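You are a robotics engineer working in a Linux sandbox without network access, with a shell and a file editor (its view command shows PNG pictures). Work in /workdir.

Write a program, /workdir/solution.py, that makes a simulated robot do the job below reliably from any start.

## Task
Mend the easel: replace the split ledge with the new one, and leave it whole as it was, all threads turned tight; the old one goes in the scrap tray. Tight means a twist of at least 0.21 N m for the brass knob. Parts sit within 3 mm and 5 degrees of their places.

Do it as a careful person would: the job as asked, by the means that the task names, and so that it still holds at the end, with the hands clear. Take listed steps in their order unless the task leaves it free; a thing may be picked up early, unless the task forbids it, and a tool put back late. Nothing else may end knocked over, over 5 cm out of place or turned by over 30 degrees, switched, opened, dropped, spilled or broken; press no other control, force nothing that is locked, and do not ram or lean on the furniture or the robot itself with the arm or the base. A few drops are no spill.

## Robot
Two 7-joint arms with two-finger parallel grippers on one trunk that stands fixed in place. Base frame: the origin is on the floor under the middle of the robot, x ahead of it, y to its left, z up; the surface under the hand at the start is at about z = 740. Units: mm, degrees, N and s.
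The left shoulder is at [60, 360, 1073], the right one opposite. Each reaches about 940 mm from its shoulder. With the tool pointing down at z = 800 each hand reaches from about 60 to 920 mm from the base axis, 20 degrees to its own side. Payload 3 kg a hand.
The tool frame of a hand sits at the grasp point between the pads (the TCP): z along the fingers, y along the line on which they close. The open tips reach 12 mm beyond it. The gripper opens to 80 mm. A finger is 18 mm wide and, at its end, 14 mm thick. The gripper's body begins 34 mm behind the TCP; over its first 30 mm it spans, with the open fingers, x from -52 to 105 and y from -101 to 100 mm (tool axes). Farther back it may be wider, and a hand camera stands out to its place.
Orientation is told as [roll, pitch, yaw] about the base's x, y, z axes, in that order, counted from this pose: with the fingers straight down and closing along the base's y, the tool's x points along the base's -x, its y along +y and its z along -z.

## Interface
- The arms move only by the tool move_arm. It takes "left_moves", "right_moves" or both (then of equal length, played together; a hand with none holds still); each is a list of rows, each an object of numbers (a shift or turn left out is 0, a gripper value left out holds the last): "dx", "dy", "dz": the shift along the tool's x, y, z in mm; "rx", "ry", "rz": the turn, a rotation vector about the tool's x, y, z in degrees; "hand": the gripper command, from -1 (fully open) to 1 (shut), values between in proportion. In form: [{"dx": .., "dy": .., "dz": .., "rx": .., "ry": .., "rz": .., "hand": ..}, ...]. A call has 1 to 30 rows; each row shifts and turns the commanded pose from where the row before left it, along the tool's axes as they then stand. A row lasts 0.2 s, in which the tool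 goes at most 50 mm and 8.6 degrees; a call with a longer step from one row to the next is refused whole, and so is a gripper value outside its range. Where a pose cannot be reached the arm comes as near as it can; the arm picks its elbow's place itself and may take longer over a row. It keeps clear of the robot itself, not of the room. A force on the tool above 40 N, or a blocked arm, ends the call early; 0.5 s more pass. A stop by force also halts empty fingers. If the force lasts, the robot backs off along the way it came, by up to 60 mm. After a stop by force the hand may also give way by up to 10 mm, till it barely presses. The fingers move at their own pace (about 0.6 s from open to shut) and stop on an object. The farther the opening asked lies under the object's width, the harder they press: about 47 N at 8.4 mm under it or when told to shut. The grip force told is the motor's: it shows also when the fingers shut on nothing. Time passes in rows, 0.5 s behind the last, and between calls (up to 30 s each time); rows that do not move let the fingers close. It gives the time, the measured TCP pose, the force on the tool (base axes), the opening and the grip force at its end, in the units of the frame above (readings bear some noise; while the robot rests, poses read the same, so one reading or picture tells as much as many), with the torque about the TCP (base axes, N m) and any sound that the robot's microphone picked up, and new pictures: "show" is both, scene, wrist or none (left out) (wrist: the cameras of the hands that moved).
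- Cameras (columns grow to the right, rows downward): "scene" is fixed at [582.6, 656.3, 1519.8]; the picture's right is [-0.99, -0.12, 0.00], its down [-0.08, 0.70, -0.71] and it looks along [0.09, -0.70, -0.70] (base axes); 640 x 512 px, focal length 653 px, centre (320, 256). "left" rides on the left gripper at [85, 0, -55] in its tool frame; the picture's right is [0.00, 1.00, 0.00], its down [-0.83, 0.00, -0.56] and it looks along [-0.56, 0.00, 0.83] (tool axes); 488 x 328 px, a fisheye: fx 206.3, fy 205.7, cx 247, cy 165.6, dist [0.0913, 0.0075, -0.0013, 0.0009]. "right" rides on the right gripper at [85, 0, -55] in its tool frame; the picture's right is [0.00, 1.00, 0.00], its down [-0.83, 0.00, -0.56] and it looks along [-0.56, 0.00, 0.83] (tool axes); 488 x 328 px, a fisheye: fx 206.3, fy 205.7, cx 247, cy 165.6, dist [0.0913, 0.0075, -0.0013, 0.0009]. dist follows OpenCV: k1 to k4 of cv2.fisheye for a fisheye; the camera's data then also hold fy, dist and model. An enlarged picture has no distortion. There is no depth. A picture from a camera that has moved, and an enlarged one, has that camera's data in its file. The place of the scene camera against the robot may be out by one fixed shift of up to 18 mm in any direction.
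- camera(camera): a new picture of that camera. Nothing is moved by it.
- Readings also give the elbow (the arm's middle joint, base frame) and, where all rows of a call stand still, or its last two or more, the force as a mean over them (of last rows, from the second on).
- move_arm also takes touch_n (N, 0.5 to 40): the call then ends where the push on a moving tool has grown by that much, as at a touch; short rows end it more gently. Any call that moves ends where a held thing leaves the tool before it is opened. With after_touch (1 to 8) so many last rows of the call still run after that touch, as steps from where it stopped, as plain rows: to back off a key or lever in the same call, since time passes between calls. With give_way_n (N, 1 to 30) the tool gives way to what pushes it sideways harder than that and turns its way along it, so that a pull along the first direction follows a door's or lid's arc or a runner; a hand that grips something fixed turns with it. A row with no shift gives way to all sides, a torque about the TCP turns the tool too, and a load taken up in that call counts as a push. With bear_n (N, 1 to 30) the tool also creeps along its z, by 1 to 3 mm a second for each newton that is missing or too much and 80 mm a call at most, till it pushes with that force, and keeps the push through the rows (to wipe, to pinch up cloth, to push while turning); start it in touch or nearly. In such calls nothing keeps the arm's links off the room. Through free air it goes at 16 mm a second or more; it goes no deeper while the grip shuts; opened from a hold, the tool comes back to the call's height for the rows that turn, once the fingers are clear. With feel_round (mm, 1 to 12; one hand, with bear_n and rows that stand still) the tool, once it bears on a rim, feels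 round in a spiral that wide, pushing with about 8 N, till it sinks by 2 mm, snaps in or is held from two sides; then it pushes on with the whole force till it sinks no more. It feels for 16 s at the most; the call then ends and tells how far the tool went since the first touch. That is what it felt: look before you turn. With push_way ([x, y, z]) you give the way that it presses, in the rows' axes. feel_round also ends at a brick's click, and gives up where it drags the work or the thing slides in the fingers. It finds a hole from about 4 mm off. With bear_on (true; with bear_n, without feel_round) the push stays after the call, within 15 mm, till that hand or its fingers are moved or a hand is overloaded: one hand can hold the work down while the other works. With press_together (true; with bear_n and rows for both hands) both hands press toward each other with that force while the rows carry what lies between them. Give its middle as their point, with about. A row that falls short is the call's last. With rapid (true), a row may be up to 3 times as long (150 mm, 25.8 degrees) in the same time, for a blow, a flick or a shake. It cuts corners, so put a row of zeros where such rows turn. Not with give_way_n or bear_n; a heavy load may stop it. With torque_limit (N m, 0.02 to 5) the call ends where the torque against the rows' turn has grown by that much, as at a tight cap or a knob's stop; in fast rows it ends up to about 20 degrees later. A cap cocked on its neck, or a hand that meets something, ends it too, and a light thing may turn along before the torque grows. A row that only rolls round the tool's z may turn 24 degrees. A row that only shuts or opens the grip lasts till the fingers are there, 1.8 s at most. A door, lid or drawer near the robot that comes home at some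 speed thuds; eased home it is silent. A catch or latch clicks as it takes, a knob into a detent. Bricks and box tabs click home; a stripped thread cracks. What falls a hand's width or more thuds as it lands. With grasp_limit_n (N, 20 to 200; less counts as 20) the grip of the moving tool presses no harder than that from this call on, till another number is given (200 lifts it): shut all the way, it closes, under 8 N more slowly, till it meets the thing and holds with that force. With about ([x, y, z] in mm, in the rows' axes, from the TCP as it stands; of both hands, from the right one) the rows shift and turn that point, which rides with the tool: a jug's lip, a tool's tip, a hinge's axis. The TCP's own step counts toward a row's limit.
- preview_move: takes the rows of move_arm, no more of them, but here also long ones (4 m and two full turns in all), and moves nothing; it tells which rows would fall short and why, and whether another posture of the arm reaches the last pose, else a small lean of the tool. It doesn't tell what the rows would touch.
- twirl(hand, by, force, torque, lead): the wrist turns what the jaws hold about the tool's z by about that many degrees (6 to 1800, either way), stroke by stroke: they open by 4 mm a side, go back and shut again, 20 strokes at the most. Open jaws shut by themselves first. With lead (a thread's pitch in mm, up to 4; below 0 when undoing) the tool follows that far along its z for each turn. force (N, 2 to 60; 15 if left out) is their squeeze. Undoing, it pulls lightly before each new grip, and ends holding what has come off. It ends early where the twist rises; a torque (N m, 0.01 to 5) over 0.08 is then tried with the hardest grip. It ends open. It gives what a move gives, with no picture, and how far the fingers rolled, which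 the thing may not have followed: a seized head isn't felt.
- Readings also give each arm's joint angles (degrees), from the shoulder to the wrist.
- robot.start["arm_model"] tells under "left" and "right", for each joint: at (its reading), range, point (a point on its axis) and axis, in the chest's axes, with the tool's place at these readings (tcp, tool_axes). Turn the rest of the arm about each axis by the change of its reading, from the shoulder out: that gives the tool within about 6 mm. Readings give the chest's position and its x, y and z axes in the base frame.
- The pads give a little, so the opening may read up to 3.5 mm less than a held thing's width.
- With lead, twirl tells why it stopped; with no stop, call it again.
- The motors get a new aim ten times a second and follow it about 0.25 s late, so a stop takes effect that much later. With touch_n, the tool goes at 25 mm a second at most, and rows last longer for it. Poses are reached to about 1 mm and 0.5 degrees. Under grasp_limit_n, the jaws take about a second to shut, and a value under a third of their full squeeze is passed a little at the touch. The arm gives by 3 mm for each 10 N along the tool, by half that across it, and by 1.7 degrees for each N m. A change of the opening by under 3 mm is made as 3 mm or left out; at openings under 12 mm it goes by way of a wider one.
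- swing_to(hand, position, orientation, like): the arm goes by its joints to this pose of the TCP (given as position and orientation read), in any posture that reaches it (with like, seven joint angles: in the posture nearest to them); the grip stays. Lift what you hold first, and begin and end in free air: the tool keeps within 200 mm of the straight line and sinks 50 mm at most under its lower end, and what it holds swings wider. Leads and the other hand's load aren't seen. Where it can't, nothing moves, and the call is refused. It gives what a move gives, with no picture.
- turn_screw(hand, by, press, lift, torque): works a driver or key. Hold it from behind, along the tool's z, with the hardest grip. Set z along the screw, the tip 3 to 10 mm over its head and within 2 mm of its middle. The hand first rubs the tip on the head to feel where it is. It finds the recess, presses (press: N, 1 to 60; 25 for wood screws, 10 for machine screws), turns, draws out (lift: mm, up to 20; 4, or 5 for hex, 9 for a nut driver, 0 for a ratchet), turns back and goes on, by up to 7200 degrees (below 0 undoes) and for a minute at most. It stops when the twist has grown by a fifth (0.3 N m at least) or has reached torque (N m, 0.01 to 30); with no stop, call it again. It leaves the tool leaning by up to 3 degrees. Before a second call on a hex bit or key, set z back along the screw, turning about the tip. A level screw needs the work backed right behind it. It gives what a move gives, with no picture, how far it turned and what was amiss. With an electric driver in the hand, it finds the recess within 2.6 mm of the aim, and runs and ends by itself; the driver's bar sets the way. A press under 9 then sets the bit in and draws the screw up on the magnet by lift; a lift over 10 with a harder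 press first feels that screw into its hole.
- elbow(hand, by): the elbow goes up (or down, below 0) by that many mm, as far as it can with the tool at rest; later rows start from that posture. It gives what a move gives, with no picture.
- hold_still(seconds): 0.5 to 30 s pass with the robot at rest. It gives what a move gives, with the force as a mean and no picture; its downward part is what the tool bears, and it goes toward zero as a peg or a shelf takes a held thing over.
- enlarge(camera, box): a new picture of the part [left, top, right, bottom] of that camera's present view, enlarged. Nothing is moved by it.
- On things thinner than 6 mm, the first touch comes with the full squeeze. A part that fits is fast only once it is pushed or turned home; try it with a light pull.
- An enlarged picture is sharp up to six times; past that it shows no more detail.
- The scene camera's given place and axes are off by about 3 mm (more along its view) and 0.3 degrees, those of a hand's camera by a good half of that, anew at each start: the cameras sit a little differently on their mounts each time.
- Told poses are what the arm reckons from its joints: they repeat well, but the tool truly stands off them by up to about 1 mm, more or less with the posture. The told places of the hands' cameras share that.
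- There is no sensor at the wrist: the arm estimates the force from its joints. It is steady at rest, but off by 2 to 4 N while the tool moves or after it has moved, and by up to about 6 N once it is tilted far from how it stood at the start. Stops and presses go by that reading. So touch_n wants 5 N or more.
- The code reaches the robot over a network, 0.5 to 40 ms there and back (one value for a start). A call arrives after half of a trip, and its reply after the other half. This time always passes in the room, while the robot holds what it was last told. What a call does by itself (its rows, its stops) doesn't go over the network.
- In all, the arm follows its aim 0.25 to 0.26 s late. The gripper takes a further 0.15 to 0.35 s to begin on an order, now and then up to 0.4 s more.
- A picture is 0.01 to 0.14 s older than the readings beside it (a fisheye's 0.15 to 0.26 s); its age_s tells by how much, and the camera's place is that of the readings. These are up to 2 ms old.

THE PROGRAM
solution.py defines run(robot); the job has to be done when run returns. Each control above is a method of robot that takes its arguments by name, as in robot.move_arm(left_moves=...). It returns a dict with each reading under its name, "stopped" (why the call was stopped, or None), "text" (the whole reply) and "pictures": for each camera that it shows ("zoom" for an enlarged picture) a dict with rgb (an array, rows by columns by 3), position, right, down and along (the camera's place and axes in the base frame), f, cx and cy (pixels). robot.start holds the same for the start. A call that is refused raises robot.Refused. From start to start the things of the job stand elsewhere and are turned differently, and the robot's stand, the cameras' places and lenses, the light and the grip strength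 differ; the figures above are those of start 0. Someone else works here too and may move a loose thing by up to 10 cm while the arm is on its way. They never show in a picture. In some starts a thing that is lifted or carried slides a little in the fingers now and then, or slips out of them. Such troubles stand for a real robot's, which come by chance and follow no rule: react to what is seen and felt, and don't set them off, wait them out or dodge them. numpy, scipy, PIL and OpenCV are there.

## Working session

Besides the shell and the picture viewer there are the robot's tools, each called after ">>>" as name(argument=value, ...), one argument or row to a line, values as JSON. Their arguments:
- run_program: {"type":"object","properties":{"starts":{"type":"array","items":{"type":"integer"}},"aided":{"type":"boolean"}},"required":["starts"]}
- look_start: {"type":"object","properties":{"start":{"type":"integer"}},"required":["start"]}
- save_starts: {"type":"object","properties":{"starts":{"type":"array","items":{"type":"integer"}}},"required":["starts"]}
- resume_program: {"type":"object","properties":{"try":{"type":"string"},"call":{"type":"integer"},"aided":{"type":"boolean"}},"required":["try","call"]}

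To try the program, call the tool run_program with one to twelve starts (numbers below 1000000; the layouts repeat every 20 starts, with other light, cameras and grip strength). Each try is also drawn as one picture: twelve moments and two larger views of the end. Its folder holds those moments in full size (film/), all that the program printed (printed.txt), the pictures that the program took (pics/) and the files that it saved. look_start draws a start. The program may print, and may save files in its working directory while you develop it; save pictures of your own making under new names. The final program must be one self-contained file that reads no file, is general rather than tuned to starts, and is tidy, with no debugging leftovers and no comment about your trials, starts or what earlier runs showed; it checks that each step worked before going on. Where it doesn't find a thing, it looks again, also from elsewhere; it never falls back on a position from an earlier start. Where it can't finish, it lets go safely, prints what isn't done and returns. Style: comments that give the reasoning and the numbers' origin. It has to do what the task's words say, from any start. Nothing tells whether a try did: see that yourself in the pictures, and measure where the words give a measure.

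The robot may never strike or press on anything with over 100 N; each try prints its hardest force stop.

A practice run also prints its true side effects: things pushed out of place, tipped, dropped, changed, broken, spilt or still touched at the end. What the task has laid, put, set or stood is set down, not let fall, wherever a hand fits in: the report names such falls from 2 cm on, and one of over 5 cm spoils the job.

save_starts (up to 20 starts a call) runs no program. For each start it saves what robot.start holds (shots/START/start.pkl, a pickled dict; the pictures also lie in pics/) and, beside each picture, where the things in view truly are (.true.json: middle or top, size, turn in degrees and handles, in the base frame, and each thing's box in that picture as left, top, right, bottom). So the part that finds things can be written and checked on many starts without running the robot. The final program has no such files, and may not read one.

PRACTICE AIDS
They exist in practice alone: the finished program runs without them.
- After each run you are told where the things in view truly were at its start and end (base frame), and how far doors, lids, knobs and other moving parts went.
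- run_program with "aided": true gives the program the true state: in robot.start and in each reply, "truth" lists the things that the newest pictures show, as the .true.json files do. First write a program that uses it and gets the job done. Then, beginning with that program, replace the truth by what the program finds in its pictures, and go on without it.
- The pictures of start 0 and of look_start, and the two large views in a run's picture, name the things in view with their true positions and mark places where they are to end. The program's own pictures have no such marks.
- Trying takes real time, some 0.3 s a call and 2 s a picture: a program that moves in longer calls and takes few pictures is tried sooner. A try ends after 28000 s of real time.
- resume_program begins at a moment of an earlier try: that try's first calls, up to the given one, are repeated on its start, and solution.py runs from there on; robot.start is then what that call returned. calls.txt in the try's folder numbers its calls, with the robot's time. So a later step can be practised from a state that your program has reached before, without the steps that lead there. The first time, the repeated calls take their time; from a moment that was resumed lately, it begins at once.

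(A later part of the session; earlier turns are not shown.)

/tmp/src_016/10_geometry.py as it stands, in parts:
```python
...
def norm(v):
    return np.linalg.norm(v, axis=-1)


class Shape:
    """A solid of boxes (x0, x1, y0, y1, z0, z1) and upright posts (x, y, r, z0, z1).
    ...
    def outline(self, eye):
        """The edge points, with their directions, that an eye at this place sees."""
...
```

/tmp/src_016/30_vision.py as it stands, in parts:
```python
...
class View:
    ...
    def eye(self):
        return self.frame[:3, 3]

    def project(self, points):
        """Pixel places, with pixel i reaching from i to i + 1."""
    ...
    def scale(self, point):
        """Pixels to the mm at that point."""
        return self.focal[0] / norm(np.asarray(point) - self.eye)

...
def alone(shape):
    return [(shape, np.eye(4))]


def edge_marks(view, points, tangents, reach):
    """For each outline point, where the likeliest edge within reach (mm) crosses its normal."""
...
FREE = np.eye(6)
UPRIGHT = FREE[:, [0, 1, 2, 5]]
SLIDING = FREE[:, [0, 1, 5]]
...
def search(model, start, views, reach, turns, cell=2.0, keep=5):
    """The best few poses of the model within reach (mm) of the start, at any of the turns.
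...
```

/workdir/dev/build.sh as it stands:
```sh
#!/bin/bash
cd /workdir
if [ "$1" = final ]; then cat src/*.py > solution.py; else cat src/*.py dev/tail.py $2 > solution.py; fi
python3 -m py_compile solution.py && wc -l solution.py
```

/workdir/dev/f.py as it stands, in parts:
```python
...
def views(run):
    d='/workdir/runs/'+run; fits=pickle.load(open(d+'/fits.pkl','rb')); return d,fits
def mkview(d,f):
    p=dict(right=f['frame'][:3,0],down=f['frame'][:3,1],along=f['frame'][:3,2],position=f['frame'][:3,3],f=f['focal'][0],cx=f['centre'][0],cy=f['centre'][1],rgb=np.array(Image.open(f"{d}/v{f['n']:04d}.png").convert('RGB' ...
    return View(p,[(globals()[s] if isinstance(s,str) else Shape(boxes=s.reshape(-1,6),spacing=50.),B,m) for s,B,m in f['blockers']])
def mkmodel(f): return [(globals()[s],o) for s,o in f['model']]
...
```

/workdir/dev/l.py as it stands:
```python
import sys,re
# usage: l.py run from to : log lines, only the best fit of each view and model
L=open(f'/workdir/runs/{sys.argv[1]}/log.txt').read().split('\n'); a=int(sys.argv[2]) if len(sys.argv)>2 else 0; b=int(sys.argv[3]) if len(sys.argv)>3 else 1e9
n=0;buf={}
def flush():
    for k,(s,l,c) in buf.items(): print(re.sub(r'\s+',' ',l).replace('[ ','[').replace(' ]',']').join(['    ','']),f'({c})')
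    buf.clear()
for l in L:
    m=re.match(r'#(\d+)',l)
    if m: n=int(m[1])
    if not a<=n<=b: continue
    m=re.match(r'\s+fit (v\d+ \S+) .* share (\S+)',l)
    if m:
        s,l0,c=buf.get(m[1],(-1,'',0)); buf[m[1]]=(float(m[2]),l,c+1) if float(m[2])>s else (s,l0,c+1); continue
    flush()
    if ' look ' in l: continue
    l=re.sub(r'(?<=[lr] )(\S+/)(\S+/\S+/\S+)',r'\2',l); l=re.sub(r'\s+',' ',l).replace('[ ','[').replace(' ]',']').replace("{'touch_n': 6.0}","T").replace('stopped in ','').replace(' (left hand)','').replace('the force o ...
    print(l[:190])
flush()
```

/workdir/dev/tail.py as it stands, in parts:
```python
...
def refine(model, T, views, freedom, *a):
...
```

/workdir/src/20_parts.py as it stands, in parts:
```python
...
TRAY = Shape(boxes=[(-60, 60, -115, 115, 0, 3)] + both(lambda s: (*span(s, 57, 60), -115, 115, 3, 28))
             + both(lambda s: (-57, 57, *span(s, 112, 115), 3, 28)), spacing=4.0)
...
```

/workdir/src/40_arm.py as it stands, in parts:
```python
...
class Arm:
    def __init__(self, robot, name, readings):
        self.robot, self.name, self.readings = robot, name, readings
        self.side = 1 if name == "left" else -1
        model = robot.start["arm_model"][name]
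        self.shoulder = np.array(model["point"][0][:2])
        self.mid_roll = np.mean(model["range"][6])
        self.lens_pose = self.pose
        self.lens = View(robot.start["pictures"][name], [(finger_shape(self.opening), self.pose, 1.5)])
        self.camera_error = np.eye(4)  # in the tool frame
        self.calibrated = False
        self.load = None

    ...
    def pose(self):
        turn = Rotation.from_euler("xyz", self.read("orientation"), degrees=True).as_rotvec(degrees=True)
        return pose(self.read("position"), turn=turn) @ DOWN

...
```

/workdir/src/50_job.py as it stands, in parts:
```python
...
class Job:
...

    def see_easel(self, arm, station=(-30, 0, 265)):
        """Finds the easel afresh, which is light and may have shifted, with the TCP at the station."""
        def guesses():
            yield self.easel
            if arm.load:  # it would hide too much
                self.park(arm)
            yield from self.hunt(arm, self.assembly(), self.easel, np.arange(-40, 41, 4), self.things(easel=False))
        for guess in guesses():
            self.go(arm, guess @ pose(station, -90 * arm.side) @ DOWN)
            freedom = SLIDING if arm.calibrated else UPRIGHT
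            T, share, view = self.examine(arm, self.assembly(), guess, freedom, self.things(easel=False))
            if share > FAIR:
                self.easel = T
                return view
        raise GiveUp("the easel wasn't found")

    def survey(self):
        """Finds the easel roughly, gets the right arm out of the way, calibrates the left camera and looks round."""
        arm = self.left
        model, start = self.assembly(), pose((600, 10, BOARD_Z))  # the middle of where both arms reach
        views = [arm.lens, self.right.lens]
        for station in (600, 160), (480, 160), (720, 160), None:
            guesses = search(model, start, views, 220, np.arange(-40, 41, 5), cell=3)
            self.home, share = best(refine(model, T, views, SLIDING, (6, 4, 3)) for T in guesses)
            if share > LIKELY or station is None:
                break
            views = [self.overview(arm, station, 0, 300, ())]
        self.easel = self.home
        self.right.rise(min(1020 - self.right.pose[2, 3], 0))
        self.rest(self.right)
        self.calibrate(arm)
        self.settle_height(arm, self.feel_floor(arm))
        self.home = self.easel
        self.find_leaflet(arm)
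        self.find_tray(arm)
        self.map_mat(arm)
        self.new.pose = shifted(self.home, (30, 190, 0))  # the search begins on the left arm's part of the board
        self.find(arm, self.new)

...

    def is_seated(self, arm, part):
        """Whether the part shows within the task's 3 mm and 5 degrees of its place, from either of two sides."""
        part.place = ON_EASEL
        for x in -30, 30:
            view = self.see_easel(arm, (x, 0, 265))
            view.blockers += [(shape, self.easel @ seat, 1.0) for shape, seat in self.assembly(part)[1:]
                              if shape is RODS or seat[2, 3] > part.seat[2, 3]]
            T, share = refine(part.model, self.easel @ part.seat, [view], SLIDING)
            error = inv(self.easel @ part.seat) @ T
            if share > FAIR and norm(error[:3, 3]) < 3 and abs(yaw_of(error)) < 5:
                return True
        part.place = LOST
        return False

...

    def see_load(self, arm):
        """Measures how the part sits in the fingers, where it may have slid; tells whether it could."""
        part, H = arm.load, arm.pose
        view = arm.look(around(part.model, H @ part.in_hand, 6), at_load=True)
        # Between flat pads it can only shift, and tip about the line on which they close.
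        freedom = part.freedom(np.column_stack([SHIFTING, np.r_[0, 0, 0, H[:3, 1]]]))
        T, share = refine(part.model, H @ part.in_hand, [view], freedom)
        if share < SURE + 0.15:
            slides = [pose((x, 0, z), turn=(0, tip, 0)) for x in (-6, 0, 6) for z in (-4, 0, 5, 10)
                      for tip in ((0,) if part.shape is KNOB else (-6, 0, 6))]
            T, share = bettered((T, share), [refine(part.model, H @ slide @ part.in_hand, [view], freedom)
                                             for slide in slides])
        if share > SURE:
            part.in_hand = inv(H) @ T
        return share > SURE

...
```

View /workdir/dev/m.png

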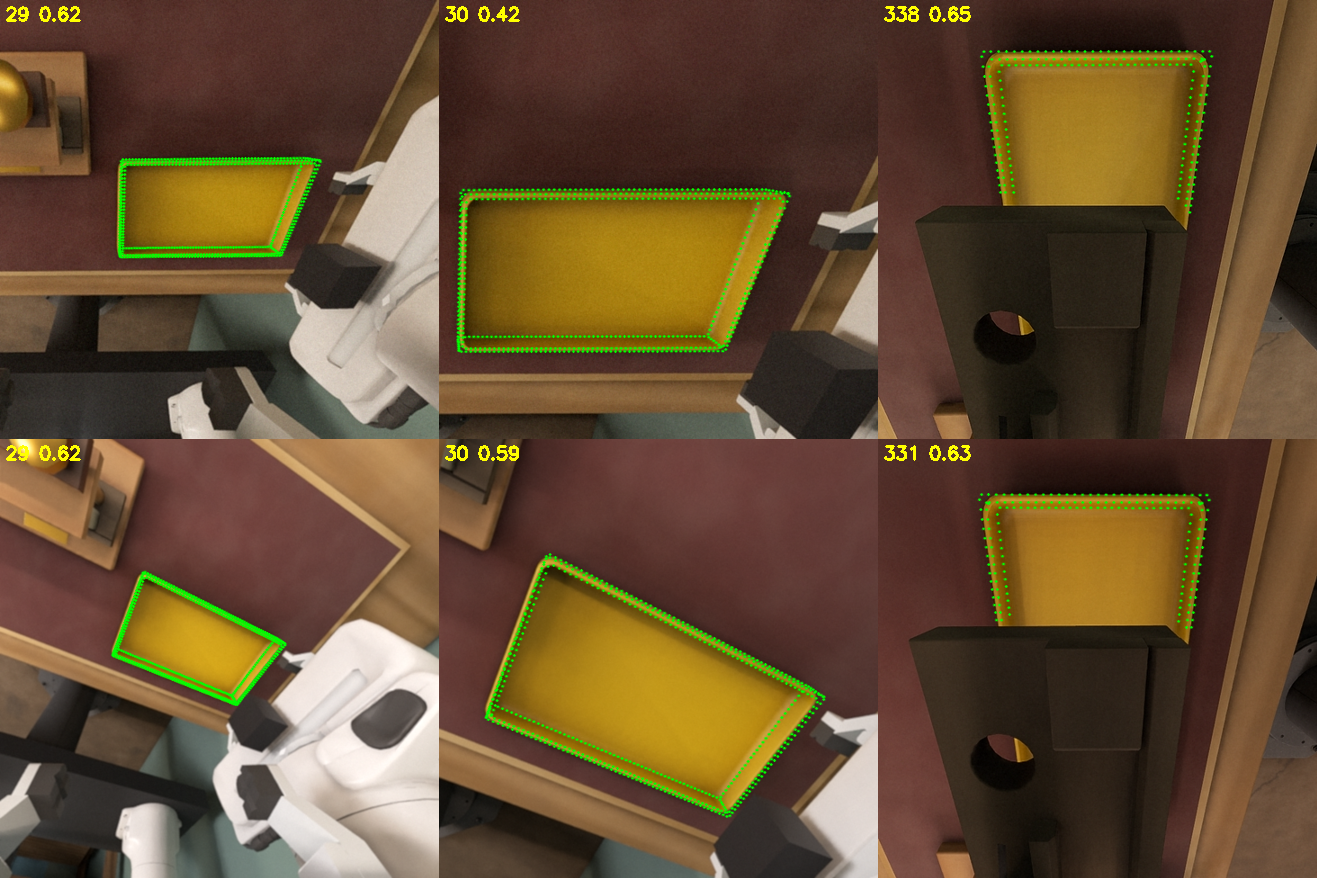

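```bash
cd /workdir; cat dev/b2.py | head -50; cat dev/f.py | head -30
```

```text
from f import *
import glob,time
def rods(sp): return Shape(posts=both(lambda s: (0, s * ROD_Y, 6, 36, 170.5)) + both(lambda s: (0, s * ROD_Y, 3, 172, 192.2)),spacing=sp)
R={sp:rods(sp) for sp in (2.0,0.8)}
for run in sys.argv[1:]:
    d,fits=views(run); seen=set()
    for f in fits:
        if f['model'][0][0]!='RODS' or f['n'] in seen: continue
        seen.add(f['n']); g=[h for h in fits if h['n']==f['n']][0]; v=mkview(d,g); ref=f['T'] if f['share']>0.45 else g['T']
        out=f"{run} {f['n']} n{len(g['model'])} rods {f['share']:.2f}"
        for sp,Rd in R.items():
            model=[(Rd if s is RODS else s,o) for s,o in mkmodel(g)]
            res=[refine(model,ref@pose((x,y,0),yaw),[v],SLIDING) for x,y,yaw in ((0,0,0),(3,0,3),(-3,0,3),(3,0,-3),(-3,0,-3),(5,0,0),(-5,0,0),(0,4,0),(0,-4,0))]
            err=[(norm((inv(ref)@T)[:2,3])+abs(yaw_of(inv(ref)@T)),s) for T,s in res]
            good=max([s for e,s in err if e<1.5],default=0);bad=max([s for e,s in err if e>=2.5],default=0)
            out+=f" | {sp}: first err {err[0][0]:.2f} good {good:.2f} bad {bad:.2f}"
        print(out,flush=True)
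# usage: f.py run cols n [n ...]   draws the best fit per model on those views
from v import *
import pickle
def views(run):
    d='/workdir/runs/'+run; fits=pickle.load(open(d+'/fits.pkl','rb')); return d,fits
def mkview(d,f):
    p=dict(right=f['frame'][:3,0],down=f['frame'][:3,1],along=f['frame'][:3,2],position=f['frame'][:3,3],f=f['focal'][0],cx=f['centre'][0],cy=f['centre'][1],rgb=np.array(Image.open(f"{d}/v{f['n']:04d}.png").convert('RGB')))
    return View(p,[(globals()[s] if isinstance(s,str) else Shape(boxes=s.reshape(-1,6),spacing=50.),B,m) for s,B,m in f['blockers']])
def mkmodel(f): return [(globals()[s],o) for s,o in f['model']]
if __name__=='__main__':
    ims=[];cols=int(sys.argv[1]);k=float(os.environ.get('K',1.3))
    for a in sys.argv[2:]:
        if not a.isdigit(): d,fits=views(a); continue
        fs=[f for f in fits if f['n']==int(a)]; best={}
        for f in fs:
            key=tuple(s for s,_ in f['model'])
            if key not in best or f['share']>best[key]['share']: best[key]=f
        v=mkview(d,fs[0]); im=draw(v,[(mkmodel(f),f['T']) for f in best.values()] if not os.environ.get('RAW') else [],k)
        cv2.putText(im,a+' '+' '.join(f"{f['share']:.2f}" for f in best.values()),(5,20),0,.6,(255,255,0),2); ims.append(im)
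    sheet(ims,cols)
```

```bash
cd /workdir/dev; cat v.py | head -20; cat > b3.py <<'EOF'
# tray model variants: share at the true place, and best false share
from f import *
import glob,re
ES=[(672,35),(672,35),(572,35),(672,35),(722,-15),(472,-15),(572,-15),(522,35),(672,35),(522,35),(572,-15),(722,35),(622,35),(672,-15),(522,35),(572,35),(522,35),(622,35),(622,-15),(622,35)]
def rim(a,b,z,c=8): return Shape(boxes=[(-a,a,-b,b,z-0.2,z)],spacing=4.)
M={'old':TRAY,**{f'{a},{b},{z}':rim(a,b,z) for a,b,z in ((60,115,28),(60,115,26.5),(59.5,114.5,27),(60,115,25),(59,114,27))}}
R={k:[] for k in M};Er={k:[] for k in M}
for run in sorted(glob.glob('/workdir/runs/021_*')):
    run=run.split('/')[-1]; d,fits=views(run); E=ES[int(run.split('start')[1])]; seen=set()
    for f in fits:
        if f['model'][0][0]!='TRAY' or f['n'] in seen: continue
        seen.add(f['n']); v=mkview(d,f); T0=pose((E[0]-105,E[1]-235,f['T'][2,3]))
        for k,s in M.items():
            T,sh=refine(alone(s),T0,[v],SLIDING,(3,2,1.5)); R[k].append(sh); Er[k].append(norm((T-T0)[:2,3]))
for k in M: print(k,np.round(np.percentile(R[k],[0,10,50,100]),2),np.round(np.percentile(Er[k],[50,100]),1))
EOF
python3 b3.py
```

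```text
import json,glob,sys,os
from PIL import Image
for f in sorted(glob.glob('/workdir/src/[0-3]*.py')): exec(compile(open(f).read(),f,'exec'))
np.set_printoptions(precision=2,suppress=True,linewidth=170)
def load(f):
    if not os.path.exists(f): f='/workdir/runs/'+f
    p={k:np.array(v) if isinstance(v,list) else v for k,v in json.load(open(f.replace('.png','.json'))).items()}
    p['rgb']=np.array(Image.open(f).convert('RGB')); return p
def draw(view,items,k=2,crop=None):
    im=cv2.resize(view.rgb,None,fx=k,fy=k,interpolation=cv2.INTER_CUBIC)
    allp=[]
    for (model,T),col in zip(items,[(0,255,0),(0,255,255),(255,0,255),(255,255,0)]*4):
        P,D=view.outline(model,T)
        for u,v in view.project(P)*k: cv2.circle(im,(int((u-.5)*8),int((v-.5)*8)),6,col,-1,cv2.LINE_AA,3); allp.append((u,v))
    if crop and allp:
        a=np.maximum(np.min(allp,0)-crop,0).astype(int);b=(np.max(allp,0)+crop).astype(int); im=im[a[1]:b[1],a[0]:b[0]]
    return im
def sheet(ims,cols=3,f='/workdir/dev/m.png'):
    rows=[ims[i:i+cols] for i in range(0,len(ims),cols)]
    W=max(sum(i.shape[1] for i in r) for r in rows);H=sum(max(i.shape[0] for i in r) for r in rows)
old [0.29 0.35 0.49 0.79] [1.3 2.6]
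60,115,28 [0.49 0.53 0.67 0.93] [1.5 3.8]
60,115,26.5 [0.41 0.51 0.64 0.88] [1.2 4.1]
59.5,114.5,27 [0.56 0.6  0.7  0.9 ] [0.9 3.7]
60,115,25 [0.52 0.54 0.66 0.89] [1.4 4.2]
59,114,27 [0.56 0.62 0.72 0.92] [1.  3.3]
```

```bash
cd /workdir/dev; cat > b4.py <<'EOF'
# false shares when a part has been shifted along its length
from f import *
import glob,re,collections
def examine(v,model,guess,freedom,margin):
    fits=[refine(model,guess,[v],freedom)]
    fits+=[refine(model,G,[v],freedom) for G in search(model,guess,[v],margin+4,np.arange(-8,9,2),cell=1.0,keep=2)]
    return max(fits,key=lambda f:f[1])
R=collections.defaultdict(list)
for run in sys.argv[1:]:
    d,fits=views(run); ctx={}
    for l in open(d+'/log.txt'):
        m=re.match(r'#(\d+) look \S+ \[.*\] (\S+)',l)
        if m: ctx[int(m[1])]=m[2]
    for n in sorted({f['n'] for f in fits}):
        f=max((g for g in fits if g['n']==n),key=lambda g:g['share']); name=f['model'][0][0]; c=ctx.get(n,'')
        if name not in('LEDGE','HOLDER','CROWN','CANVAS') or len(f['model'])>1 or not('find/examine' in c or 'see_between' in c) or f['T'][2,3]>760: continue
        v=mkview(d,f); between='see_between' in c; out=[]
        for dy in (-60,-30,30,60):
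            T,s=examine(v,mkmodel(f),f['T']@pose((0,dy,0)),UPRIGHT if between else FREE,6 if between else 12)
            out.append(s if norm((T-f['T'])[:3,3])>4 else -s)
        print(run,n,name,'between' if between else 'find',f"{f['share']:.2f}",np.array(out),flush=True)
EOF
(timeout 550 python3 b4.py 021_start18 021_start15 > /tmp/a.txt &  timeout 550 python3 b4.py 021_start10 021_start2 > /tmp/b.txt; wait); cat /tmp/a.txt /tmp/b.txt | sort -k3,4 | cut -d' ' -f3-
```

```text
CANVAS between 0.98 [0.19 0.33 0.73 0.67]
CANVAS between 0.92 [0.15 0.28 0.68 0.68]
CANVAS between 0.90 [0.11 0.28 0.68 0.68]
CANVAS between 0.98 [0.13 0.32 0.65 0.64]
CANVAS find 0.99 [0.4  0.63 0.77 0.72]
CANVAS find 0.95 [0.39 0.62 0.78 0.71]
CANVAS find 0.93 [0.66 0.65 0.77 0.71]
CANVAS find 0.98 [0.4  0.67 0.76 0.7 ]
CROWN between 0.90 [0.58 0.62 0.72 0.71]
CROWN between 0.78 [0.51 0.58 0.69 0.71]
CROWN between 0.76 [0.44 0.54 0.56 0.62]
CROWN between 0.88 [0.56 0.63 0.65 0.69]
CROWN find 0.96 [0.55 0.65 0.67 0.67]
CROWN find 0.89 [0.5  0.61 0.67 0.68]
CROWN find 0.81 [0.48 0.58 0.66 0.67]
CROWN find 0.92 [0.51 0.61 0.65 0.67]
HOLDER between 0.88 [0.47 0.52 0.6  0.59]
HOLDER between 0.94 [0.49 0.57 0.62 0.6 ]
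HOLDER between 0.95 [0.48 0.55 0.59 0.59]
HOLDER between 0.90 [0.5  0.57 0.59 0.59]
HOLDER find 0.97 [0.54 0.61 0.67 0.66]
HOLDER find 0.88 [0.41 0.49 0.62 0.59]
HOLDER find 0.87 [0.42 0.49 0.61 0.57]
HOLDER find 0.93 [0.5  0.59 0.68 0.64]
LEDGE between 0.73 [0.34 0.4  0.51 0.49]
LEDGE between 0.60 [0.28 0.34 0.41 0.35]
LEDGE between 0.60 [0.31 0.36 0.4  0.37]
LEDGE between 0.62 [0.34 0.39 0.48 0.41]
LEDGE between 0.67 [0.36 0.4  0.48 0.4 ]
LEDGE find 0.82 [0.49 0.56 0.55 0.41]
LEDGE find 0.85 [0.43 0.59 0.61 0.54]
LEDGE find 0.83 [0.43 0.58 0.61 0.54]
LEDGE find 0.76 [0.48 0.56 0.54 0.42]
LEDGE find 0.63 [0.33 0.41 0.44 0.39]
LEDGE find 0.68 [0.35 0.45 0.44 0.38]
LEDGE find 0.80 [0.47 0.6  0.57 0.42]
LEDGE find 0.55 [0.27 0.37 0.38 0.33]
LEDGE find 0.74 [0.43 0.52 0.56 0.47]
LEDGE find 0.61 [0.31 0.42 0.41 0.35]
LEDGE find 0.63 [0.31 0.4  0.44 0.38]
LEDGE find 0.77 [0.46 0.58 0.57 0.45]
LEDGE find 0.65 [0.3  0.44 0.42 0.39]
```

```bash
cd /workdir/dev; cat > b5.py <<'EOF'
from f import *
import glob,re,collections
def shares(model,T,view,reach=0.9):
    P,D=view.outline(model,T)
    if len(P)<12: return np.zeros(4)
    marks,normal,weight=edge_marks(view,P,D,reach); uv=view.project(P); scale=view.focal[0]/norm(P-view.eye)
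    slope=np.column_stack([((view.project(P+0.1*a)-uv)*normal).sum(1)/0.1 for a in np.eye(3)])/scale[:,None]
    e=((marks-uv)*normal).sum(1)/scale; ok=(weight>0.05)&(np.abs(e)<0.6*reach)
    s=np.abs(slope@T[:3,:2]); B=s[:,1]>s[:,0]
    return np.array([ok.mean(),ok[~B].mean() if (~B).any() else 0,ok[B].mean() if B.any() else 0,B.sum()])
def examine(v,model,guess,freedom,margin):
    fits=[refine(model,guess,[v],freedom)]
    fits+=[refine(model,G,[v],freedom) for G in search(model,guess,[v],margin+4,np.arange(-8,9,2),cell=1.0,keep=2)]
    return fits
if __name__=='__main__':
  R=collections.defaultdict(list);F=collections.defaultdict(list)
  for run in sys.argv[2:]:
    d,fits=views(run); ctx={}
    for l in open(d+'/log.txt'):
        m=re.match(r'#(\d+) look \S+ \[.*\] (\S+)',l)
        if m: ctx[int(m[1])]=next((k for k in ('see_load','see_between','is_seated','calibrate','hunt','see_easel','find_tray','find/examine') if k in m[2]),'')
    for n,names in sorted({(f['n'],tuple(s for s,_ in f['model'])) for f in fits}):
        f=max((g for g in fits if g['n']==n and tuple(s for s,_ in g['model'])==names),key=lambda g:g['share']); name=names[0] if len(names)==1 else 'EASEL'; c=ctx.get(n,'')
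        if not c or c in('hunt','find_tray') or name=='LEAFLET' or f['share']<0.15 or (name=='KNOB' and n%4): continue
        v=mkview(d,f); R[c,name].append(shares(mkmodel(f),f['T'],v))
        if sys.argv[1]=='1' and name in('LEDGE','HOLDER','CROWN','CANVAS') and c in('see_between','find/examine') and f['T'][2,3]<760:
            for dy in (-45,-25,25,45):
                for T,s in examine(v,mkmodel(f),f['T']@pose((0,dy,0)),UPRIGHT if c=='see_between' else FREE,6 if c=='see_between' else 12):
                    if norm((T-f['T'])[:3,3])>4: F[c,name].append(shares(mkmodel(f),T,v))
  for k in sorted(R):
    a=np.array(R[k]); print(k,len(a),'true min',a.min(0),'median',np.median(a,0), *(('| false weakest: 90%, max',np.percentile(np.array(F[k])[:,1:3].min(1),[90,100])) if F[k] else ()))
EOF
(timeout 570 python3 b5.py 0 021_start{1,2,10,15,18,19} 016_start{0,4,5,7,14} > /tmp/a.txt &  timeout 570 python3 b5.py 1 021_start10 021_start2 021_start18 > /tmp/b.txt; wait); cat /tmp/a.txt; grep false /tmp/b.txt | sed 's/true min.*|//'
```

```text
('calibrate', 'EASEL') 88 true min [  0.51   0.46   0.29 241.  ] median [  0.68   0.66   0.66 354.  ]
('find/examine', 'CANVAS') 11 true min [ 0.92  0.96  0.58 24.  ] median [ 0.96  0.98  0.88 24.  ]
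('find/examine', 'CROWN') 11 true min [ 0.8   0.85  0.62 52.  ] median [ 0.92  0.94  0.87 52.  ]
('find/examine', 'HOLDER') 11 true min [  0.87   0.92   0.7  111.  ] median [  0.93   0.96   0.87 111.  ]
('find/examine', 'KNOB') 7 true min [ 0.97  0.96  0.96 82.  ] median [ 0.99  0.98  1.   82.  ]
('find/examine', 'LEDGE') 37 true min [ 0.56  0.54  0.56 97.  ] median [  0.75   0.76   0.7  124.  ]
('is_seated', 'CANVAS') 11 true min [ 0.65  0.66  0.29 24.  ] median [ 0.73  0.73  0.62 24.  ]
('is_seated', 'CROWN') 11 true min [ 0.68  0.66  0.53 39.  ] median [ 0.83  0.85  0.75 41.  ]
('is_seated', 'EASEL') 44 true min [  0.34   0.31   0.19 249.  ] median [  0.55   0.6    0.46 357.  ]
('is_seated', 'HOLDER') 11 true min [ 0.54  0.52  0.51 70.  ] median [ 0.68  0.74  0.66 73.  ]
('is_seated', 'LEDGE') 11 true min [ 0.65  0.66  0.48 94.  ] median [  0.74   0.8    0.54 107.  ]
('see_between', 'CANVAS') 22 true min [0.89 0.93 0.   8.  ] median [ 0.93  0.97  0.5  12.  ]
('see_between', 'CROWN') 22 true min [ 0.72  0.76  0.56 24.  ] median [ 0.9   0.92  0.84 39.5 ]
('see_between', 'HOLDER') 22 true min [ 0.76  0.77  0.73 62.  ] median [ 0.93  0.95  0.89 86.5 ]
('see_between', 'KNOB') 161 true min [ 0.74  0.74  0.65 72.  ] median [ 0.9   0.92  0.88 86.  ]
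('see_between', 'LEDGE') 26 true min [ 0.52  0.47  0.64 88.  ] median [  0.67   0.64   0.75 117.  ]
('see_easel', 'EASEL') 139 true min [ 0.28  0.17  0.22 96.  ] median [  0.6    0.6    0.57 285.  ]
('see_easel', 'RODS') 71 true min [ 0.37  0.14  0.   16.  ] median [  0.64   0.61   0.59 440.  ]
('see_load', 'CANVAS') 23 true min [ 0.8   0.8   0.31 16.  ] median [ 0.96  0.96  0.94 16.  ]
('see_load', 'CROWN') 22 true min [ 0.73  0.73  0.5  40.  ] median [ 0.85  0.87  0.83 51.  ]
('see_load', 'HOLDER') 24 true min [ 0.69  0.6   0.71 94.  ] median [  0.84   0.83   0.85 118.  ]
('see_load', 'KNOB') 11 true min [ 0.85  0.86  0.81 86.  ] median [ 0.87  0.91  0.86 86.  ]
('see_load', 'LEDGE') 28 true min [ 0.48  0.39  0.48 83.  ] median [  0.61   0.55   0.78 127.5 ]
('find/examine', 'CANVAS') 3  false weakest: 90%, max [0.2  0.47]
('find/examine', 'CROWN') 3  false weakest: 90%, max [0.09 0.19]
('find/examine', 'HOLDER') 3  false weakest: 90%, max [0.11 0.33]
('find/examine', 'LEDGE') 10  false weakest: 90%, max [0.13 0.21]
('see_between', 'CANVAS') 6  false weakest: 90%, max [0.25 0.38]
('see_between', 'CROWN') 6  false weakest: 90%, max [0.11 0.14]
('see_between', 'HOLDER') 6  false weakest: 90%, max [0.1  0.18]
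('see_between', 'LEDGE') 7  false weakest: 90%, max [0.22 0.29]
```

```bash
cd /workdir/dev; cat > b6.py <<'EOF'
from b5 import *
rng=np.random.default_rng(1)
for run in sys.argv[1:]:
    d,fits=views(run); ctx={}
    for l in open(d+'/log.txt'):
        m=re.match(r'#(\d+) look \S+ \[.*\] (\S+)',l)
        if m: ctx[int(m[1])]=m[2]
    for n in sorted({f['n'] for f in fits}):
        if 'see_easel/examine' not in ctx.get(n,''): continue
        f=max((g for g in fits if g['n']==n and len(g['model'])>1),key=lambda g:g['share']); v=mkview(d,f); out=[]
        if f['share']>0.6: continue
        for dx,dy in (0,30),(0,-30),(30,0),(-30,0):
            T,s=max(examine(v,mkmodel(f),f['T']@pose((dx,dy,0)),SLIDING,12),key=lambda f:f[1])
            out.append(s if norm((T-f['T'])[:3,3])>4 else -s)
        print(run,n,len(f['model']),'load' if 'line_up/see_easel' in ctx[n] else '',f"{f['share']:.2f}",np.array(out),flush=True)
EOF
(timeout 500 python3 b6.py 021_start15 > /tmp/a.txt &  timeout 500 python3 b6.py 021_start18 > /tmp/b.txt; wait); cat /tmp/a.txt /tmp/b.txt; cd ..; grep -n "EASEL.*share 0.2[0-9]" runs/016_start*/log.txt | awk -F'fit' '{print $1,$2}' | cut -c1-150 | head
```

```text
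021_start15 275 5  0.48 [0.24 0.2  0.09 0.08]
021_start15 295 4  0.55 [0.44 0.36 0.13 0.14]
021_start15 361 2 load 0.54 [0.05 0.12 0.13 0.15]
021_start15 372 3  0.52 [0.27 0.26 0.1  0.14]
021_start15 385 3 load 0.49 [0.24 0.25 0.08 0.11]
021_start15 396 4  0.40 [0.28 0.24 0.14 0.19]
021_start15 410 4 load 0.36 [0.15 0.14 0.12 0.26]
021_start15 421 4 load 0.47 [0.14 0.17 0.13 0.27]
021_start15 432 5  0.43 [0.24 0.18 0.09 0.11]
021_start15 446 5 load 0.35 [0.15 0.12 0.12 0.11]
021_start15 456 6  0.53 [0.39 0.32 0.1  0.25]
021_start15 484 6 load 0.53 [0.23 0.17 0.2  0.2 ]
021_start18 275 5  0.44 [0.24 0.17 0.09 0.1 ]
021_start18 295 4  0.60 [0.41 0.17 0.09 0.13]
021_start18 361 2 load 0.60 [0.11 0.12 0.15 0.18]
021_start18 399 3  0.55 [0.25 0.27 0.09 0.15]
021_start18 412 3 load 0.57 [0.25 0.22 0.09 0.16]
021_start18 423 4  0.43 [0.32 0.22 0.12 0.16]
021_start18 437 4 load 0.47 [0.19 0.17 0.18 0.26]
021_start18 448 5  0.55 [0.27 0.19 0.09 0.14]
021_start18 462 5 load 0.43 [0.21 0.13 0.13 0.15]
021_start18 472 6  0.47 [0.29 0.18 0.14 0.18]
021_start18 485 6 load 0.52 [0.22 0.2  0.18 0.2 ]
runs/016_start0/log.txt:6:        v0 EASEL [672.39  35.55 749.  ] [ 0.   0.  -0.2] share 0.26 moved [ 0.39 -1.45  0.  ]
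runs/016_start0/log.txt:505:        v318 EASEL [675.07  40.32 749.77] [0.   0.   2.77] share 0.20 moved [ 1.16  1.8  -0.43]
runs/016_start0/log.txt:825:        v443 EASEL [674.06  40.57 750.2 ] [0.   0.   3.26] share 0.26 moved [-1.57 -0.24  0.  ]
runs/016_start0/log.txt:867:        v468 EASEL [676.07  38.63 750.2 ] [0.   0.   5.95] share 0.26 moved [-0.14 -0.05  0.  ]
runs/016_start14/log.txt:5:        v0 EASEL [525.87  15.39 749.  ] [ 0.    0.   -0.68] share 0.24 moved [ 0.87 -0.61  0.  ]
runs/016_start14/log.txt:6:        v0 EASEL [525.99  51.42 749.  ] [ 0.    0.   -0.26] share 0.23 moved [ 0.99 -0.58  0.  ]
runs/016_start2/log.txt:4:        v0 EASEL [572.82  29.11 749.  ] [0.   0.   0.12] share 0.27 moved [-0.18  1.11  0.  ]
runs/016_start2/log.txt:5:        v0 EASEL [572.86  50.05 749.  ] [0.   0.   0.29] share 0.23 moved [-0.14 -4.95  0.  ]
runs/016_start2/log.txt:6:        v0 EASEL [572.81  65.11 749.  ] [0.   0.   0.45] share 0.20 moved [-0.19  1.11  0.  ]
runs/016_start4/log.txt:812:        v424 EASEL [717.11 -10.26 749.1 ] [0.   0.   0.09] share 0.23 moved [-0.21  0.55  0.  ]
```

```bash
cd /workdir; n=$(grep -B3 -m2 '== tighten' runs/021_start15/log.txt | grep -o '^#[0-9]*' | tail -1); echo $n; python3 dev/l.py 021_start15 575 660 | grep -v "tighten/step" | cut -c1-150; head -3 runs/021_start15/calls.txt | cut -c1-200; sed -n 580,590p runs/021_start15/calls.txt | cut -c1-150
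```

```text
#592
#588 1003s l screw_on/tighten [574.8 89.7 951.5] [-0.5 0. -166.4] F[-1.8 2.3 0.6] Tz 0.2 w26.9 g37.2 q7 -135 
 twist [-0.08 -0.12 -0.09 -0.03 0.07 0.08 -0.04 -0.03 -0.08 -0.06 0.06 0.05 0.01 -0.03 0.1 0.01 -0.01 -0.04 0.05 0.18 -0.09 -0.11 -0.03 0.17]
#589 1004s l screw_on/begin_stroke/set_fingers [574.5 89.3 952.7] [0. 0.3 -166.4] F[-1.2 0.7 0.4] Tz 0.16 w45.7 g0.1 q7 -136 
#590 1007s l screw_on/begin_stroke/roll [575. 89.6 952.4] [0.1 0.2 14.1] F[-0.9 -0.2 0.5] Tz 0.07 w45.7 g0.1 q7 41 
     fit v591 KNOB [575.79 88.58 933.86] [0. 0. 103.6] share 0.91 moved [-0.71 -0.95 0.4] (3)
#592 1008s l screw_on/begin_stroke [575. 89.6 952.4] [0.1 0.2 14.] F[-0.8 -0.2 0.5] Tz 0.08 w45.7 g0.1 q7 41 
== tighten left left knob
#599 1016s l tighten/clasp/set_fingers [575. 90.2 953.3] [0.1 0.3 2.] F[0. 2.8 -0.8] Tz 0.0 w27.0 g36.9 q7 29 
#600 1017s l screw_on/tighten [575. 90.2 953.3] [0.1 0.3 2.] F[-1.3 4.4 3.3] Tz -0.01 w27.0 g36.8 q7 29 
#624 1044s l screw_on/tighten [574.3 89.3 953.1] [0. 0.3 -158.5] F[0.3 0.1 1.9] Tz 0.23 w27.0 g36.5 q7 -128 
 twist [0.13 0.15 0.23 0.13 0.07 0.04 -0.01 0.1 0.16 0.1 0.13 0.15 0.1 0.12 0.07 0.17 0.29 0.28 0.18 0.24 0.25 0.38 0.38]
#625 1045s l screw_on/begin_stroke/set_fingers [574.3 89.3 953.1] [0. 0.3 -159.] F[0.4 0. 1.2] Tz 0.06 w46.1 g0.1 q7 -128 
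#626 1048s l screw_on/begin_stroke/roll [574.9 88.9 952.7] [0. 0.2 14.] F[0. 0.6 -0.4] Tz 0.16 w46.1 g0.0 q7 41 
     fit v627 KNOB [575.94 88.33 933.49] [0. 0. 104.1] share 0.92 moved [0.15 -0.25 -0.37] (3)
#628 1049s l screw_on/begin_stroke [574.8 89. 952.8] [0. 0.2 14.] F[0. 0.7 -0.3] Tz 0.17 w46.1 g0.2 q7 41 
== tighten left left knob
#635 1057s l tighten/clasp/set_fingers [575. 89.6 953.1] [0. 0.2 2.] F[0. 2.2 -0.2] Tz 0.19 w26.9 g36.8 q7 29 
#636 1058s l screw_on/tighten [575. 89.6 953.1] [0. 0.2 2.1] F[1.5 2.3 1.3] Tz 0.17 w26.9 g36.8 q7 29 
#655 1079s l screw_on/tighten [575.1 88.6 951.7] [0. 0.3 -123.7] F[0.5 -2. -5.1] Tz 0.36 w26.9 g36.5 q7 -94 
 twist [0.14 0.32 0.33 0.33 0.3 0.19 -0.03 0.3 0.44 0.27 0.3 0.12 0.12 0.11 0.16 0.33 0.39 0.45]
#656 1082s l screw_on/set_fingers [575.4 89.3 948.9] [0. 0.2 -123.8] F[0.4 -0.2 0.5] Tz 0.49 w45.7 g0.1 q7 -94 
#657 1083s l withdraw/rise/move [574.2 89. 993.5] [0.1 0.2 -123.8] F[-0.5 0.8 -1.8] Tz 0.13 w45.7 g0.0 q7 -94 
== screw_on right knob
#658 1087s l go/travel/move [503.2 414.1 989.7] [-0.2 -0.3 -90.] F[-1. -2.1 0.6] Tz 0.09 w45.7 g0.1 q7 -96 
#659 1089s l go/travel/move [501.8 414.5 837.9] [0. 0. -89.9] F[-0.6 0.9 0.4] Tz 0.06 w45.7 g0.0 q7 -99 
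     fit v660 KNOB [501.98 413.2 748.29] [0. 0. 0.2] share 0.99 moved [-0. 1.43 2.47] (3)
1 7.3 s move_arm
2 10.4 s move_arm
3 13.6 s move_arm
580 994.2 s move_arm
581 995.4 s move_arm
582 996.5 s move_arm
583 997.6 s move_arm
584 998.7 s move_arm
585 999.8 s move_arm
586 1000.9 s move_arm
587 1002.1 s move_arm
588 1002.8 s move_arm
589 1003.9 s move_arm
590 1007.4 s move_arm
```

```bash
cd /workdir; cat > dev/x_tight.py <<'EOF'
def run(robot):
    def mv(*rows, **k): return robot.move_arm(left_moves=list(rows), **k)
    def show(tag, r):
        t = robot.camera(camera='left')['truth']
        k = min((x for x in t if x['name'] == 'brass knob'), key=lambda x: abs(x['centre'][1] - r['left_position'][1]))
        c = [x for x in t if x['name'] == 'crown bar']
        print(tag, 'hand', r['left_orientation'][2], 'knob', k['yaw'], k['centre'], 'crown', c and c[0]['yaw'], 'Tz', r['left_wrist_torque'][2], 'w', r['left_gripper_width'], 'g', r['left_grip_force'], r['stopped'] or '')
    for i in range(4): show('idle', mv({'rz': 2}, {}, {}))
    show('clasp', mv({'hand': 1}))
    show('push', mv({'dz': 1.5}))
    show('fast', mv(*[{'rz': 10}] * 8, {}, {}))
    for i in range(18): show('step', mv({'rz': 5}, {}, {}))
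    show('open', mv({'hand': 1 - 46 / 40}))
    show('back', mv(*[{'rz': -15}] * 9, {}, {}))
    for tq in 0.15, 0.21, 0.3, 0.5:
        r = robot.twirl(hand='left', by=60, force=47, torque=tq, lead=1.0)
        print([l for l in r['text'].split('\n') if not l.startswith(('left', 'right', 'chest', 'time'))])
        show(f'twirl {tq}', r)
EOF
dev/build.sh dev dev/x_tight.py
```

```text
1437 solution.py
```

>>> resume_program(
  try="021_start15",
  call=592,
  aided=true,
)

```text
start 15: the program ran to its end; ended at 1092 s after 62 calls; force stops 0; side effects: none; picture: runs/022_start15/film.png
truly, at the start (base frame, mm): new ledge middle [588.0, 208.0, 760.0], turned -39.0 degrees; little canvas middle [553.0, 35.0, 844.0], turned -90.0 degrees; canvas holder middle [561.0, 35.0, 892.0], turned -90.0 degrees; crown bar middle [572.0, 35.0, 927.0], turned -90.0 degrees; brass knob middle [572.0, 90.0, 945.0], turned -90.0 degrees; brass knob middle [572.0, -20.0, 945.0], turned -90.0 degrees; split ledge middle [561.0, 35.0, 796.0], turned -90.0 degrees; easel scrap top [467.0, -200.0, 753.0], turned -90.0 degrees
truly, at the end (base frame, mm): new ledge middle [564.0, 34.0, 796.0], turned -91.0 degrees; little canvas middle [556.0, 33.0, 844.0], turned -91.0 degrees; canvas holder middle [563.0, 34.0, 892.0], turned -91.0 degrees; crown bar middle [574.0, 34.0, 927.0], turned -92.0 degrees; brass knob middle [575.0, 89.0, 945.0], turned 140.0 degrees; split ledge middle [471.0, -202.0, 764.0], turned -90.0 degrees; easel scrap top [467.0, -201.0, 753.0], turned -90.0 degrees; scrap tray middle [467.0, -201.0, 763.0], turned -90.0 degrees; easel foot middle [569.0, 35.0, 845.0], turned -91.0 degrees; repair job board middle [527.0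, 34.0, 744.0], turned -90.0 degrees; leaflet middle [910.0, 68.0, 873.0], turned -89.0 degrees
1.0 Tz 0.35 w 26.9 g 37.0 
step hand -89.0 knob -158.0 [575.0, 90.0, 946.0] crown -91.0 Tz 0.31 w 26.9 g 36.9 
step hand -93.9 knob -162.0 [575.0, 90.0, 945.0] crown -91.0 Tz 0.26 w 26.9 g 36.7 
step hand -98.7 knob -167.0 [575.0, 90.0, 945.0] crown -91.0 Tz 0.08 w 26.9 g 37.0 
step hand -104.0 knob -173.0 [575.0, 90.0, 945.0] crown -91.0 Tz 0.04 w 26.9 g 36.7 
step hand -108.8 knob -177.0 [575.0, 90.0, 945.0] crown -91.0 Tz 0.1 w 26.9 g 36.4 
step hand -113.9 knob 178.0 [575.0, 90.0, 945.0] crown -91.0 Tz 0.19 w 26.9 g 36.9 
step hand -118.8 knob 173.0 [575.0, 90.0, 945.0] crown -91.0 Tz 0.16 w 26.9 g 37.5 
step hand -123.9 knob 168.0 [575.0, 90.0, 945.0] crown -91.0 Tz 0.16 w 26.9 g 37.2 
step hand -129.0 knob 163.0 [575.0, 90.0, 945.0] crown -91.0 Tz 0.23 w 26.9 g 36.8 
step hand -133.6 knob 158.0 [575.0, 89.0, 945.0] crown -91.0 Tz 0.26 w 26.9 g 36.8 
step hand -138.8 knob 153.0 [575.0, 89.0, 945.0] crown -91.0 Tz 0.28 w 27.0 g 36.4 
step hand -143.4 knob 151.0 [575.0, 89.0, 945.0] crown -91.0 Tz 0.48 w 27.0 g 36.8 
step hand -148.6 knob 149.0 [575.0, 89.0, 945.0] crown -91.0 Tz 0.53 w 27.0 g 36.9 
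step hand -153.4 knob 146.0 [575.0, 89.0, 945.0] crown -91.0 Tz 0.62 w 27.0 g 36.9 
step hand -158.3 knob 143.0 [575.0, 89.0, 945.0] crown -91.0 Tz 0.68 w 27.0 g 36.8 
step hand -163.5 knob 143.0 [575.0, 89.0, 945.0] crown -91.0 Tz 0.38 w 27.0 g 37.3 
open hand -164.0 knob 142.0 [575.0, 89.0, 945.0] crown -91.0 Tz 0.17 w 46.1 g 0.0 
back hand -28.8 knob 142.0 [575.0, 89.0, 945.0] crown -91.0 Tz 0.22 w 46.1 g 0.0 
['fingers rolled: 0.0', 'strokes: 2', 'stopped: the twist at the wrist rose to the torque asked for']
twirl 0.15 hand -29.1 knob 142.0 [575.0, 89.0, 945.0] crown -91.0 Tz 0.26 w 42.0 g 0.1 the twist at the wrist rose to the torque asked for
['fingers rolled: 0.0', 'strokes: 2', 'stopped: the twist at the wrist rose to the torque asked for']
twirl 0.21 hand -28.8 knob 143.0 [575.0, 89.0, 945.0] crown -91.0 Tz 0.18 w 42.0 g 0.1 the twist at the wrist rose to the torque asked for
['fingers rolled: 1.0', 'strokes: 2', 'stopped: the twist at the wrist rose to the torque asked for']
twirl 0.3 hand -30.0 knob 141.0 [575.0, 89.0, 945.0] crown -91.0 Tz 0.15 w 42.0 g 0.0 the twist at the wrist rose to the torque asked for
['fingers rolled: 15.0', 'strokes: 2', 'stopped: the twist at the wrist rose to the torque asked for']
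twirl 0.5 hand -54.2 knob 140.0 [575.0, 89.0, 945.0] crown -92.0 Tz 0.19 w 41.7 g 0.1 the twist at the wrist rose to the torque asked for
```

```bash
cd /workdir; head -16 runs/022_start15/printed.txt
```

```text
idle hand 12.0 knob -63.0 [575.0, 90.0, 946.0] crown -91.0 Tz 0.04 w 45.7 g 0.0 
idle hand 10.2 knob -63.0 [575.0, 90.0, 946.0] crown -91.0 Tz 0.04 w 45.7 g 0.1 
idle hand 8.1 knob -63.0 [575.0, 90.0, 946.0] crown -91.0 Tz 0.1 w 45.7 g 0.1 
idle hand 5.9 knob -63.0 [575.0, 90.0, 946.0] crown -91.0 Tz 0.14 w 45.7 g 0.2 
clasp hand 5.9 knob -63.0 [575.0, 90.0, 946.0] crown -91.0 Tz 0.14 w 26.9 g 36.9 
push hand 5.9 knob -63.0 [575.0, 90.0, 946.0] crown -91.0 Tz 0.12 w 26.9 g 36.9 
fast hand -73.9 knob -142.0 [575.0, 90.0, 946.0] crown -91.0 Tz 0.3 w 26.9 g 36.9 
step hand -79.0 knob -148.0 [575.0, 90.0, 946.0] crown -91.0 Tz 0.37 w 26.9 g 36.8 
step hand -83.9 knob -153.0 [575.0, 90.0, 946.0] crown -91.0 Tz 0.35 w 26.9 g 37.0 
step hand -89.0 knob -158.0 [575.0, 90.0, 946.0] crown -91.0 Tz 0.31 w 26.9 g 36.9 
step hand -93.9 knob -162.0 [575.0, 90.0, 945.0] crown -91.0 Tz 0.26 w 26.9 g 36.7 
step hand -98.7 knob -167.0 [575.0, 90.0, 945.0] crown -91.0 Tz 0.08 w 26.9 g 37.0 
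step hand -104.0 knob -173.0 [575.0, 90.0, 945.0] crown -91.0 Tz 0.04 w 26.9 g 36.7 
step hand -108.8 knob -177.0 [575.0, 90.0, 945.0] crown -91.0 Tz 0.1 w 26.9 g 36.4 
step hand -113.9 knob 178.0 [575.0, 90.0, 945.0] crown -91.0 Tz 0.19 w 26.9 g 36.9 
step hand -118.8 knob 173.0 [575.0, 90.0, 945.0] crown -91.0 Tz 0.16 w 26.9 g 37.5 
```

```bash
cd /workdir; python3 dev/l.py 021_start15 489 503 | cut -c1-150; cat > dev/x_tight.py <<'EOF'
def run(robot):
    def mv(*rows, **k): return robot.move_arm(left_moves=list(rows), **k)
    def show(tag, r):
        t = robot.camera(camera='left')['truth']
        k = min((x for x in t if x['name'] == 'brass knob'), key=lambda x: abs(x['centre'][1] - r['left_position'][1]))
        c = [x for x in t if x['name'] == 'crown bar']
        print(tag, r['time'], r['left_position'], r['left_orientation'][2], 'knob', k['yaw'], k['centre'], 'crown', c and c[0]['yaw'], [l[-45:] for l in r['text'].split('\n') if not l.startswith(('left', 'right', 'chest', 'time'))])
    done = 0
    for i in range(26):
        r = robot.twirl(hand='left', by=120, force=15, torque=0.35, lead=1.0)
        show('', r)
        done += 'torque asked' in (r['stopped'] or '')
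        if done == 5: break
EOF
dev/build.sh dev dev/x_tight.py
```

```text
#489 856s l screw_on/start_thread {'about': [-2.45355019247161, 0.10557782037381003, 18.097004213331388]} [574.7 90.8 957.1] [-0.1 -0.2 -154.1] F[-5.5
#490 858s l screw_on/start_thread/set_fingers [574.4 90.8 957.1] [-0.1 -0.2 -154.] F[-1.6 0. 0.5] Tz 0.07 w45.7 g0.0 q7 -124 
#491 859s l screw_on/start_thread/move [574.2 89.1 957.] [-0.1 -0.2 -154.1] F[-1. 0.8 0.3] Tz 0.08 w45.7 g0.0 q7 -124 
#492 860s l screw_on/begin_stroke/set_fingers [573.5 88.5 957.3] [-0.1 -0.2 -154.1] F[-0.8 1. 0.2] Tz 0.09 w45.7 g0.0 q7 -124 
#493 863s l screw_on/begin_stroke/roll [574. 88.9 957.2] [0. 0. 15.] F[-0.7 0.4 -0.7] Tz 0.19 w45.7 g0.0 q7 42 
     fit v494 KNOB [573.87 88.94 938.8] [-0.12 0.2 -64.1] share 0.86 moved [1.4 -0.69 -0.22] (3)
#495 864s l screw_on/begin_stroke [573.9 88.8 957.9] [0. 0. 15.] F[-0.9 0.3 -1.1] Tz 0.14 w45.7 g0.0 q7 42 
#496 865s l screw_on/set_fingers [573.9 90.2 957.8] [0. 0. 15.] F[-1.6 3.1 0.1] Tz 0.28 w27.4 g18.2 q7 41 
#497 869s l screw_on/roll [573.9 89.7 957.7] [-0.2 0.1 -165.2] F[-1.5 3.5 -1.8] Tz 0.26 w27.4 g18.4 q7 -135 
#498 870s l screw_on/begin_stroke/set_fingers [573.8 89. 958.2] [-0.2 0.1 -165.3] F[-0.1 0.5 -1.6] Tz 0.3 w46.2 g0.1 q7 -135 
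#499 873s l screw_on/begin_stroke/roll [573.4 89. 957.9] [-0.1 0. 14.7] F[-1.2 -0.3 0.9] Tz -0.05 w46.2 g0.0 q7 41 
     fit v500 KNOB [576.3 89.78 938.11] [0. 0. 105.] share 0.87 moved [2.09 0.57 -1.87] (3)
#501 874s l screw_on/begin_stroke [575.1 89.1 957.] [-0.1 0. 14.6] F[-1. 0. 1.4] Tz -0.05 w46.2 g0.0 q7 41 
#502 875s l screw_on/set_fingers [575. 90.2 956.3] [-0.1 0. 14.7] F[-0.8 2.8 1.2] Tz -0.03 w27.0 g16.6 q7 41 
#503 879s l screw_on/roll [575.3 90.3 955.8] [-0.2 0.1 -165.3] F[-0.3 3.3 0.6] Tz 0.0 w27.0 g16.9 q7 -135 
1432 solution.py
```

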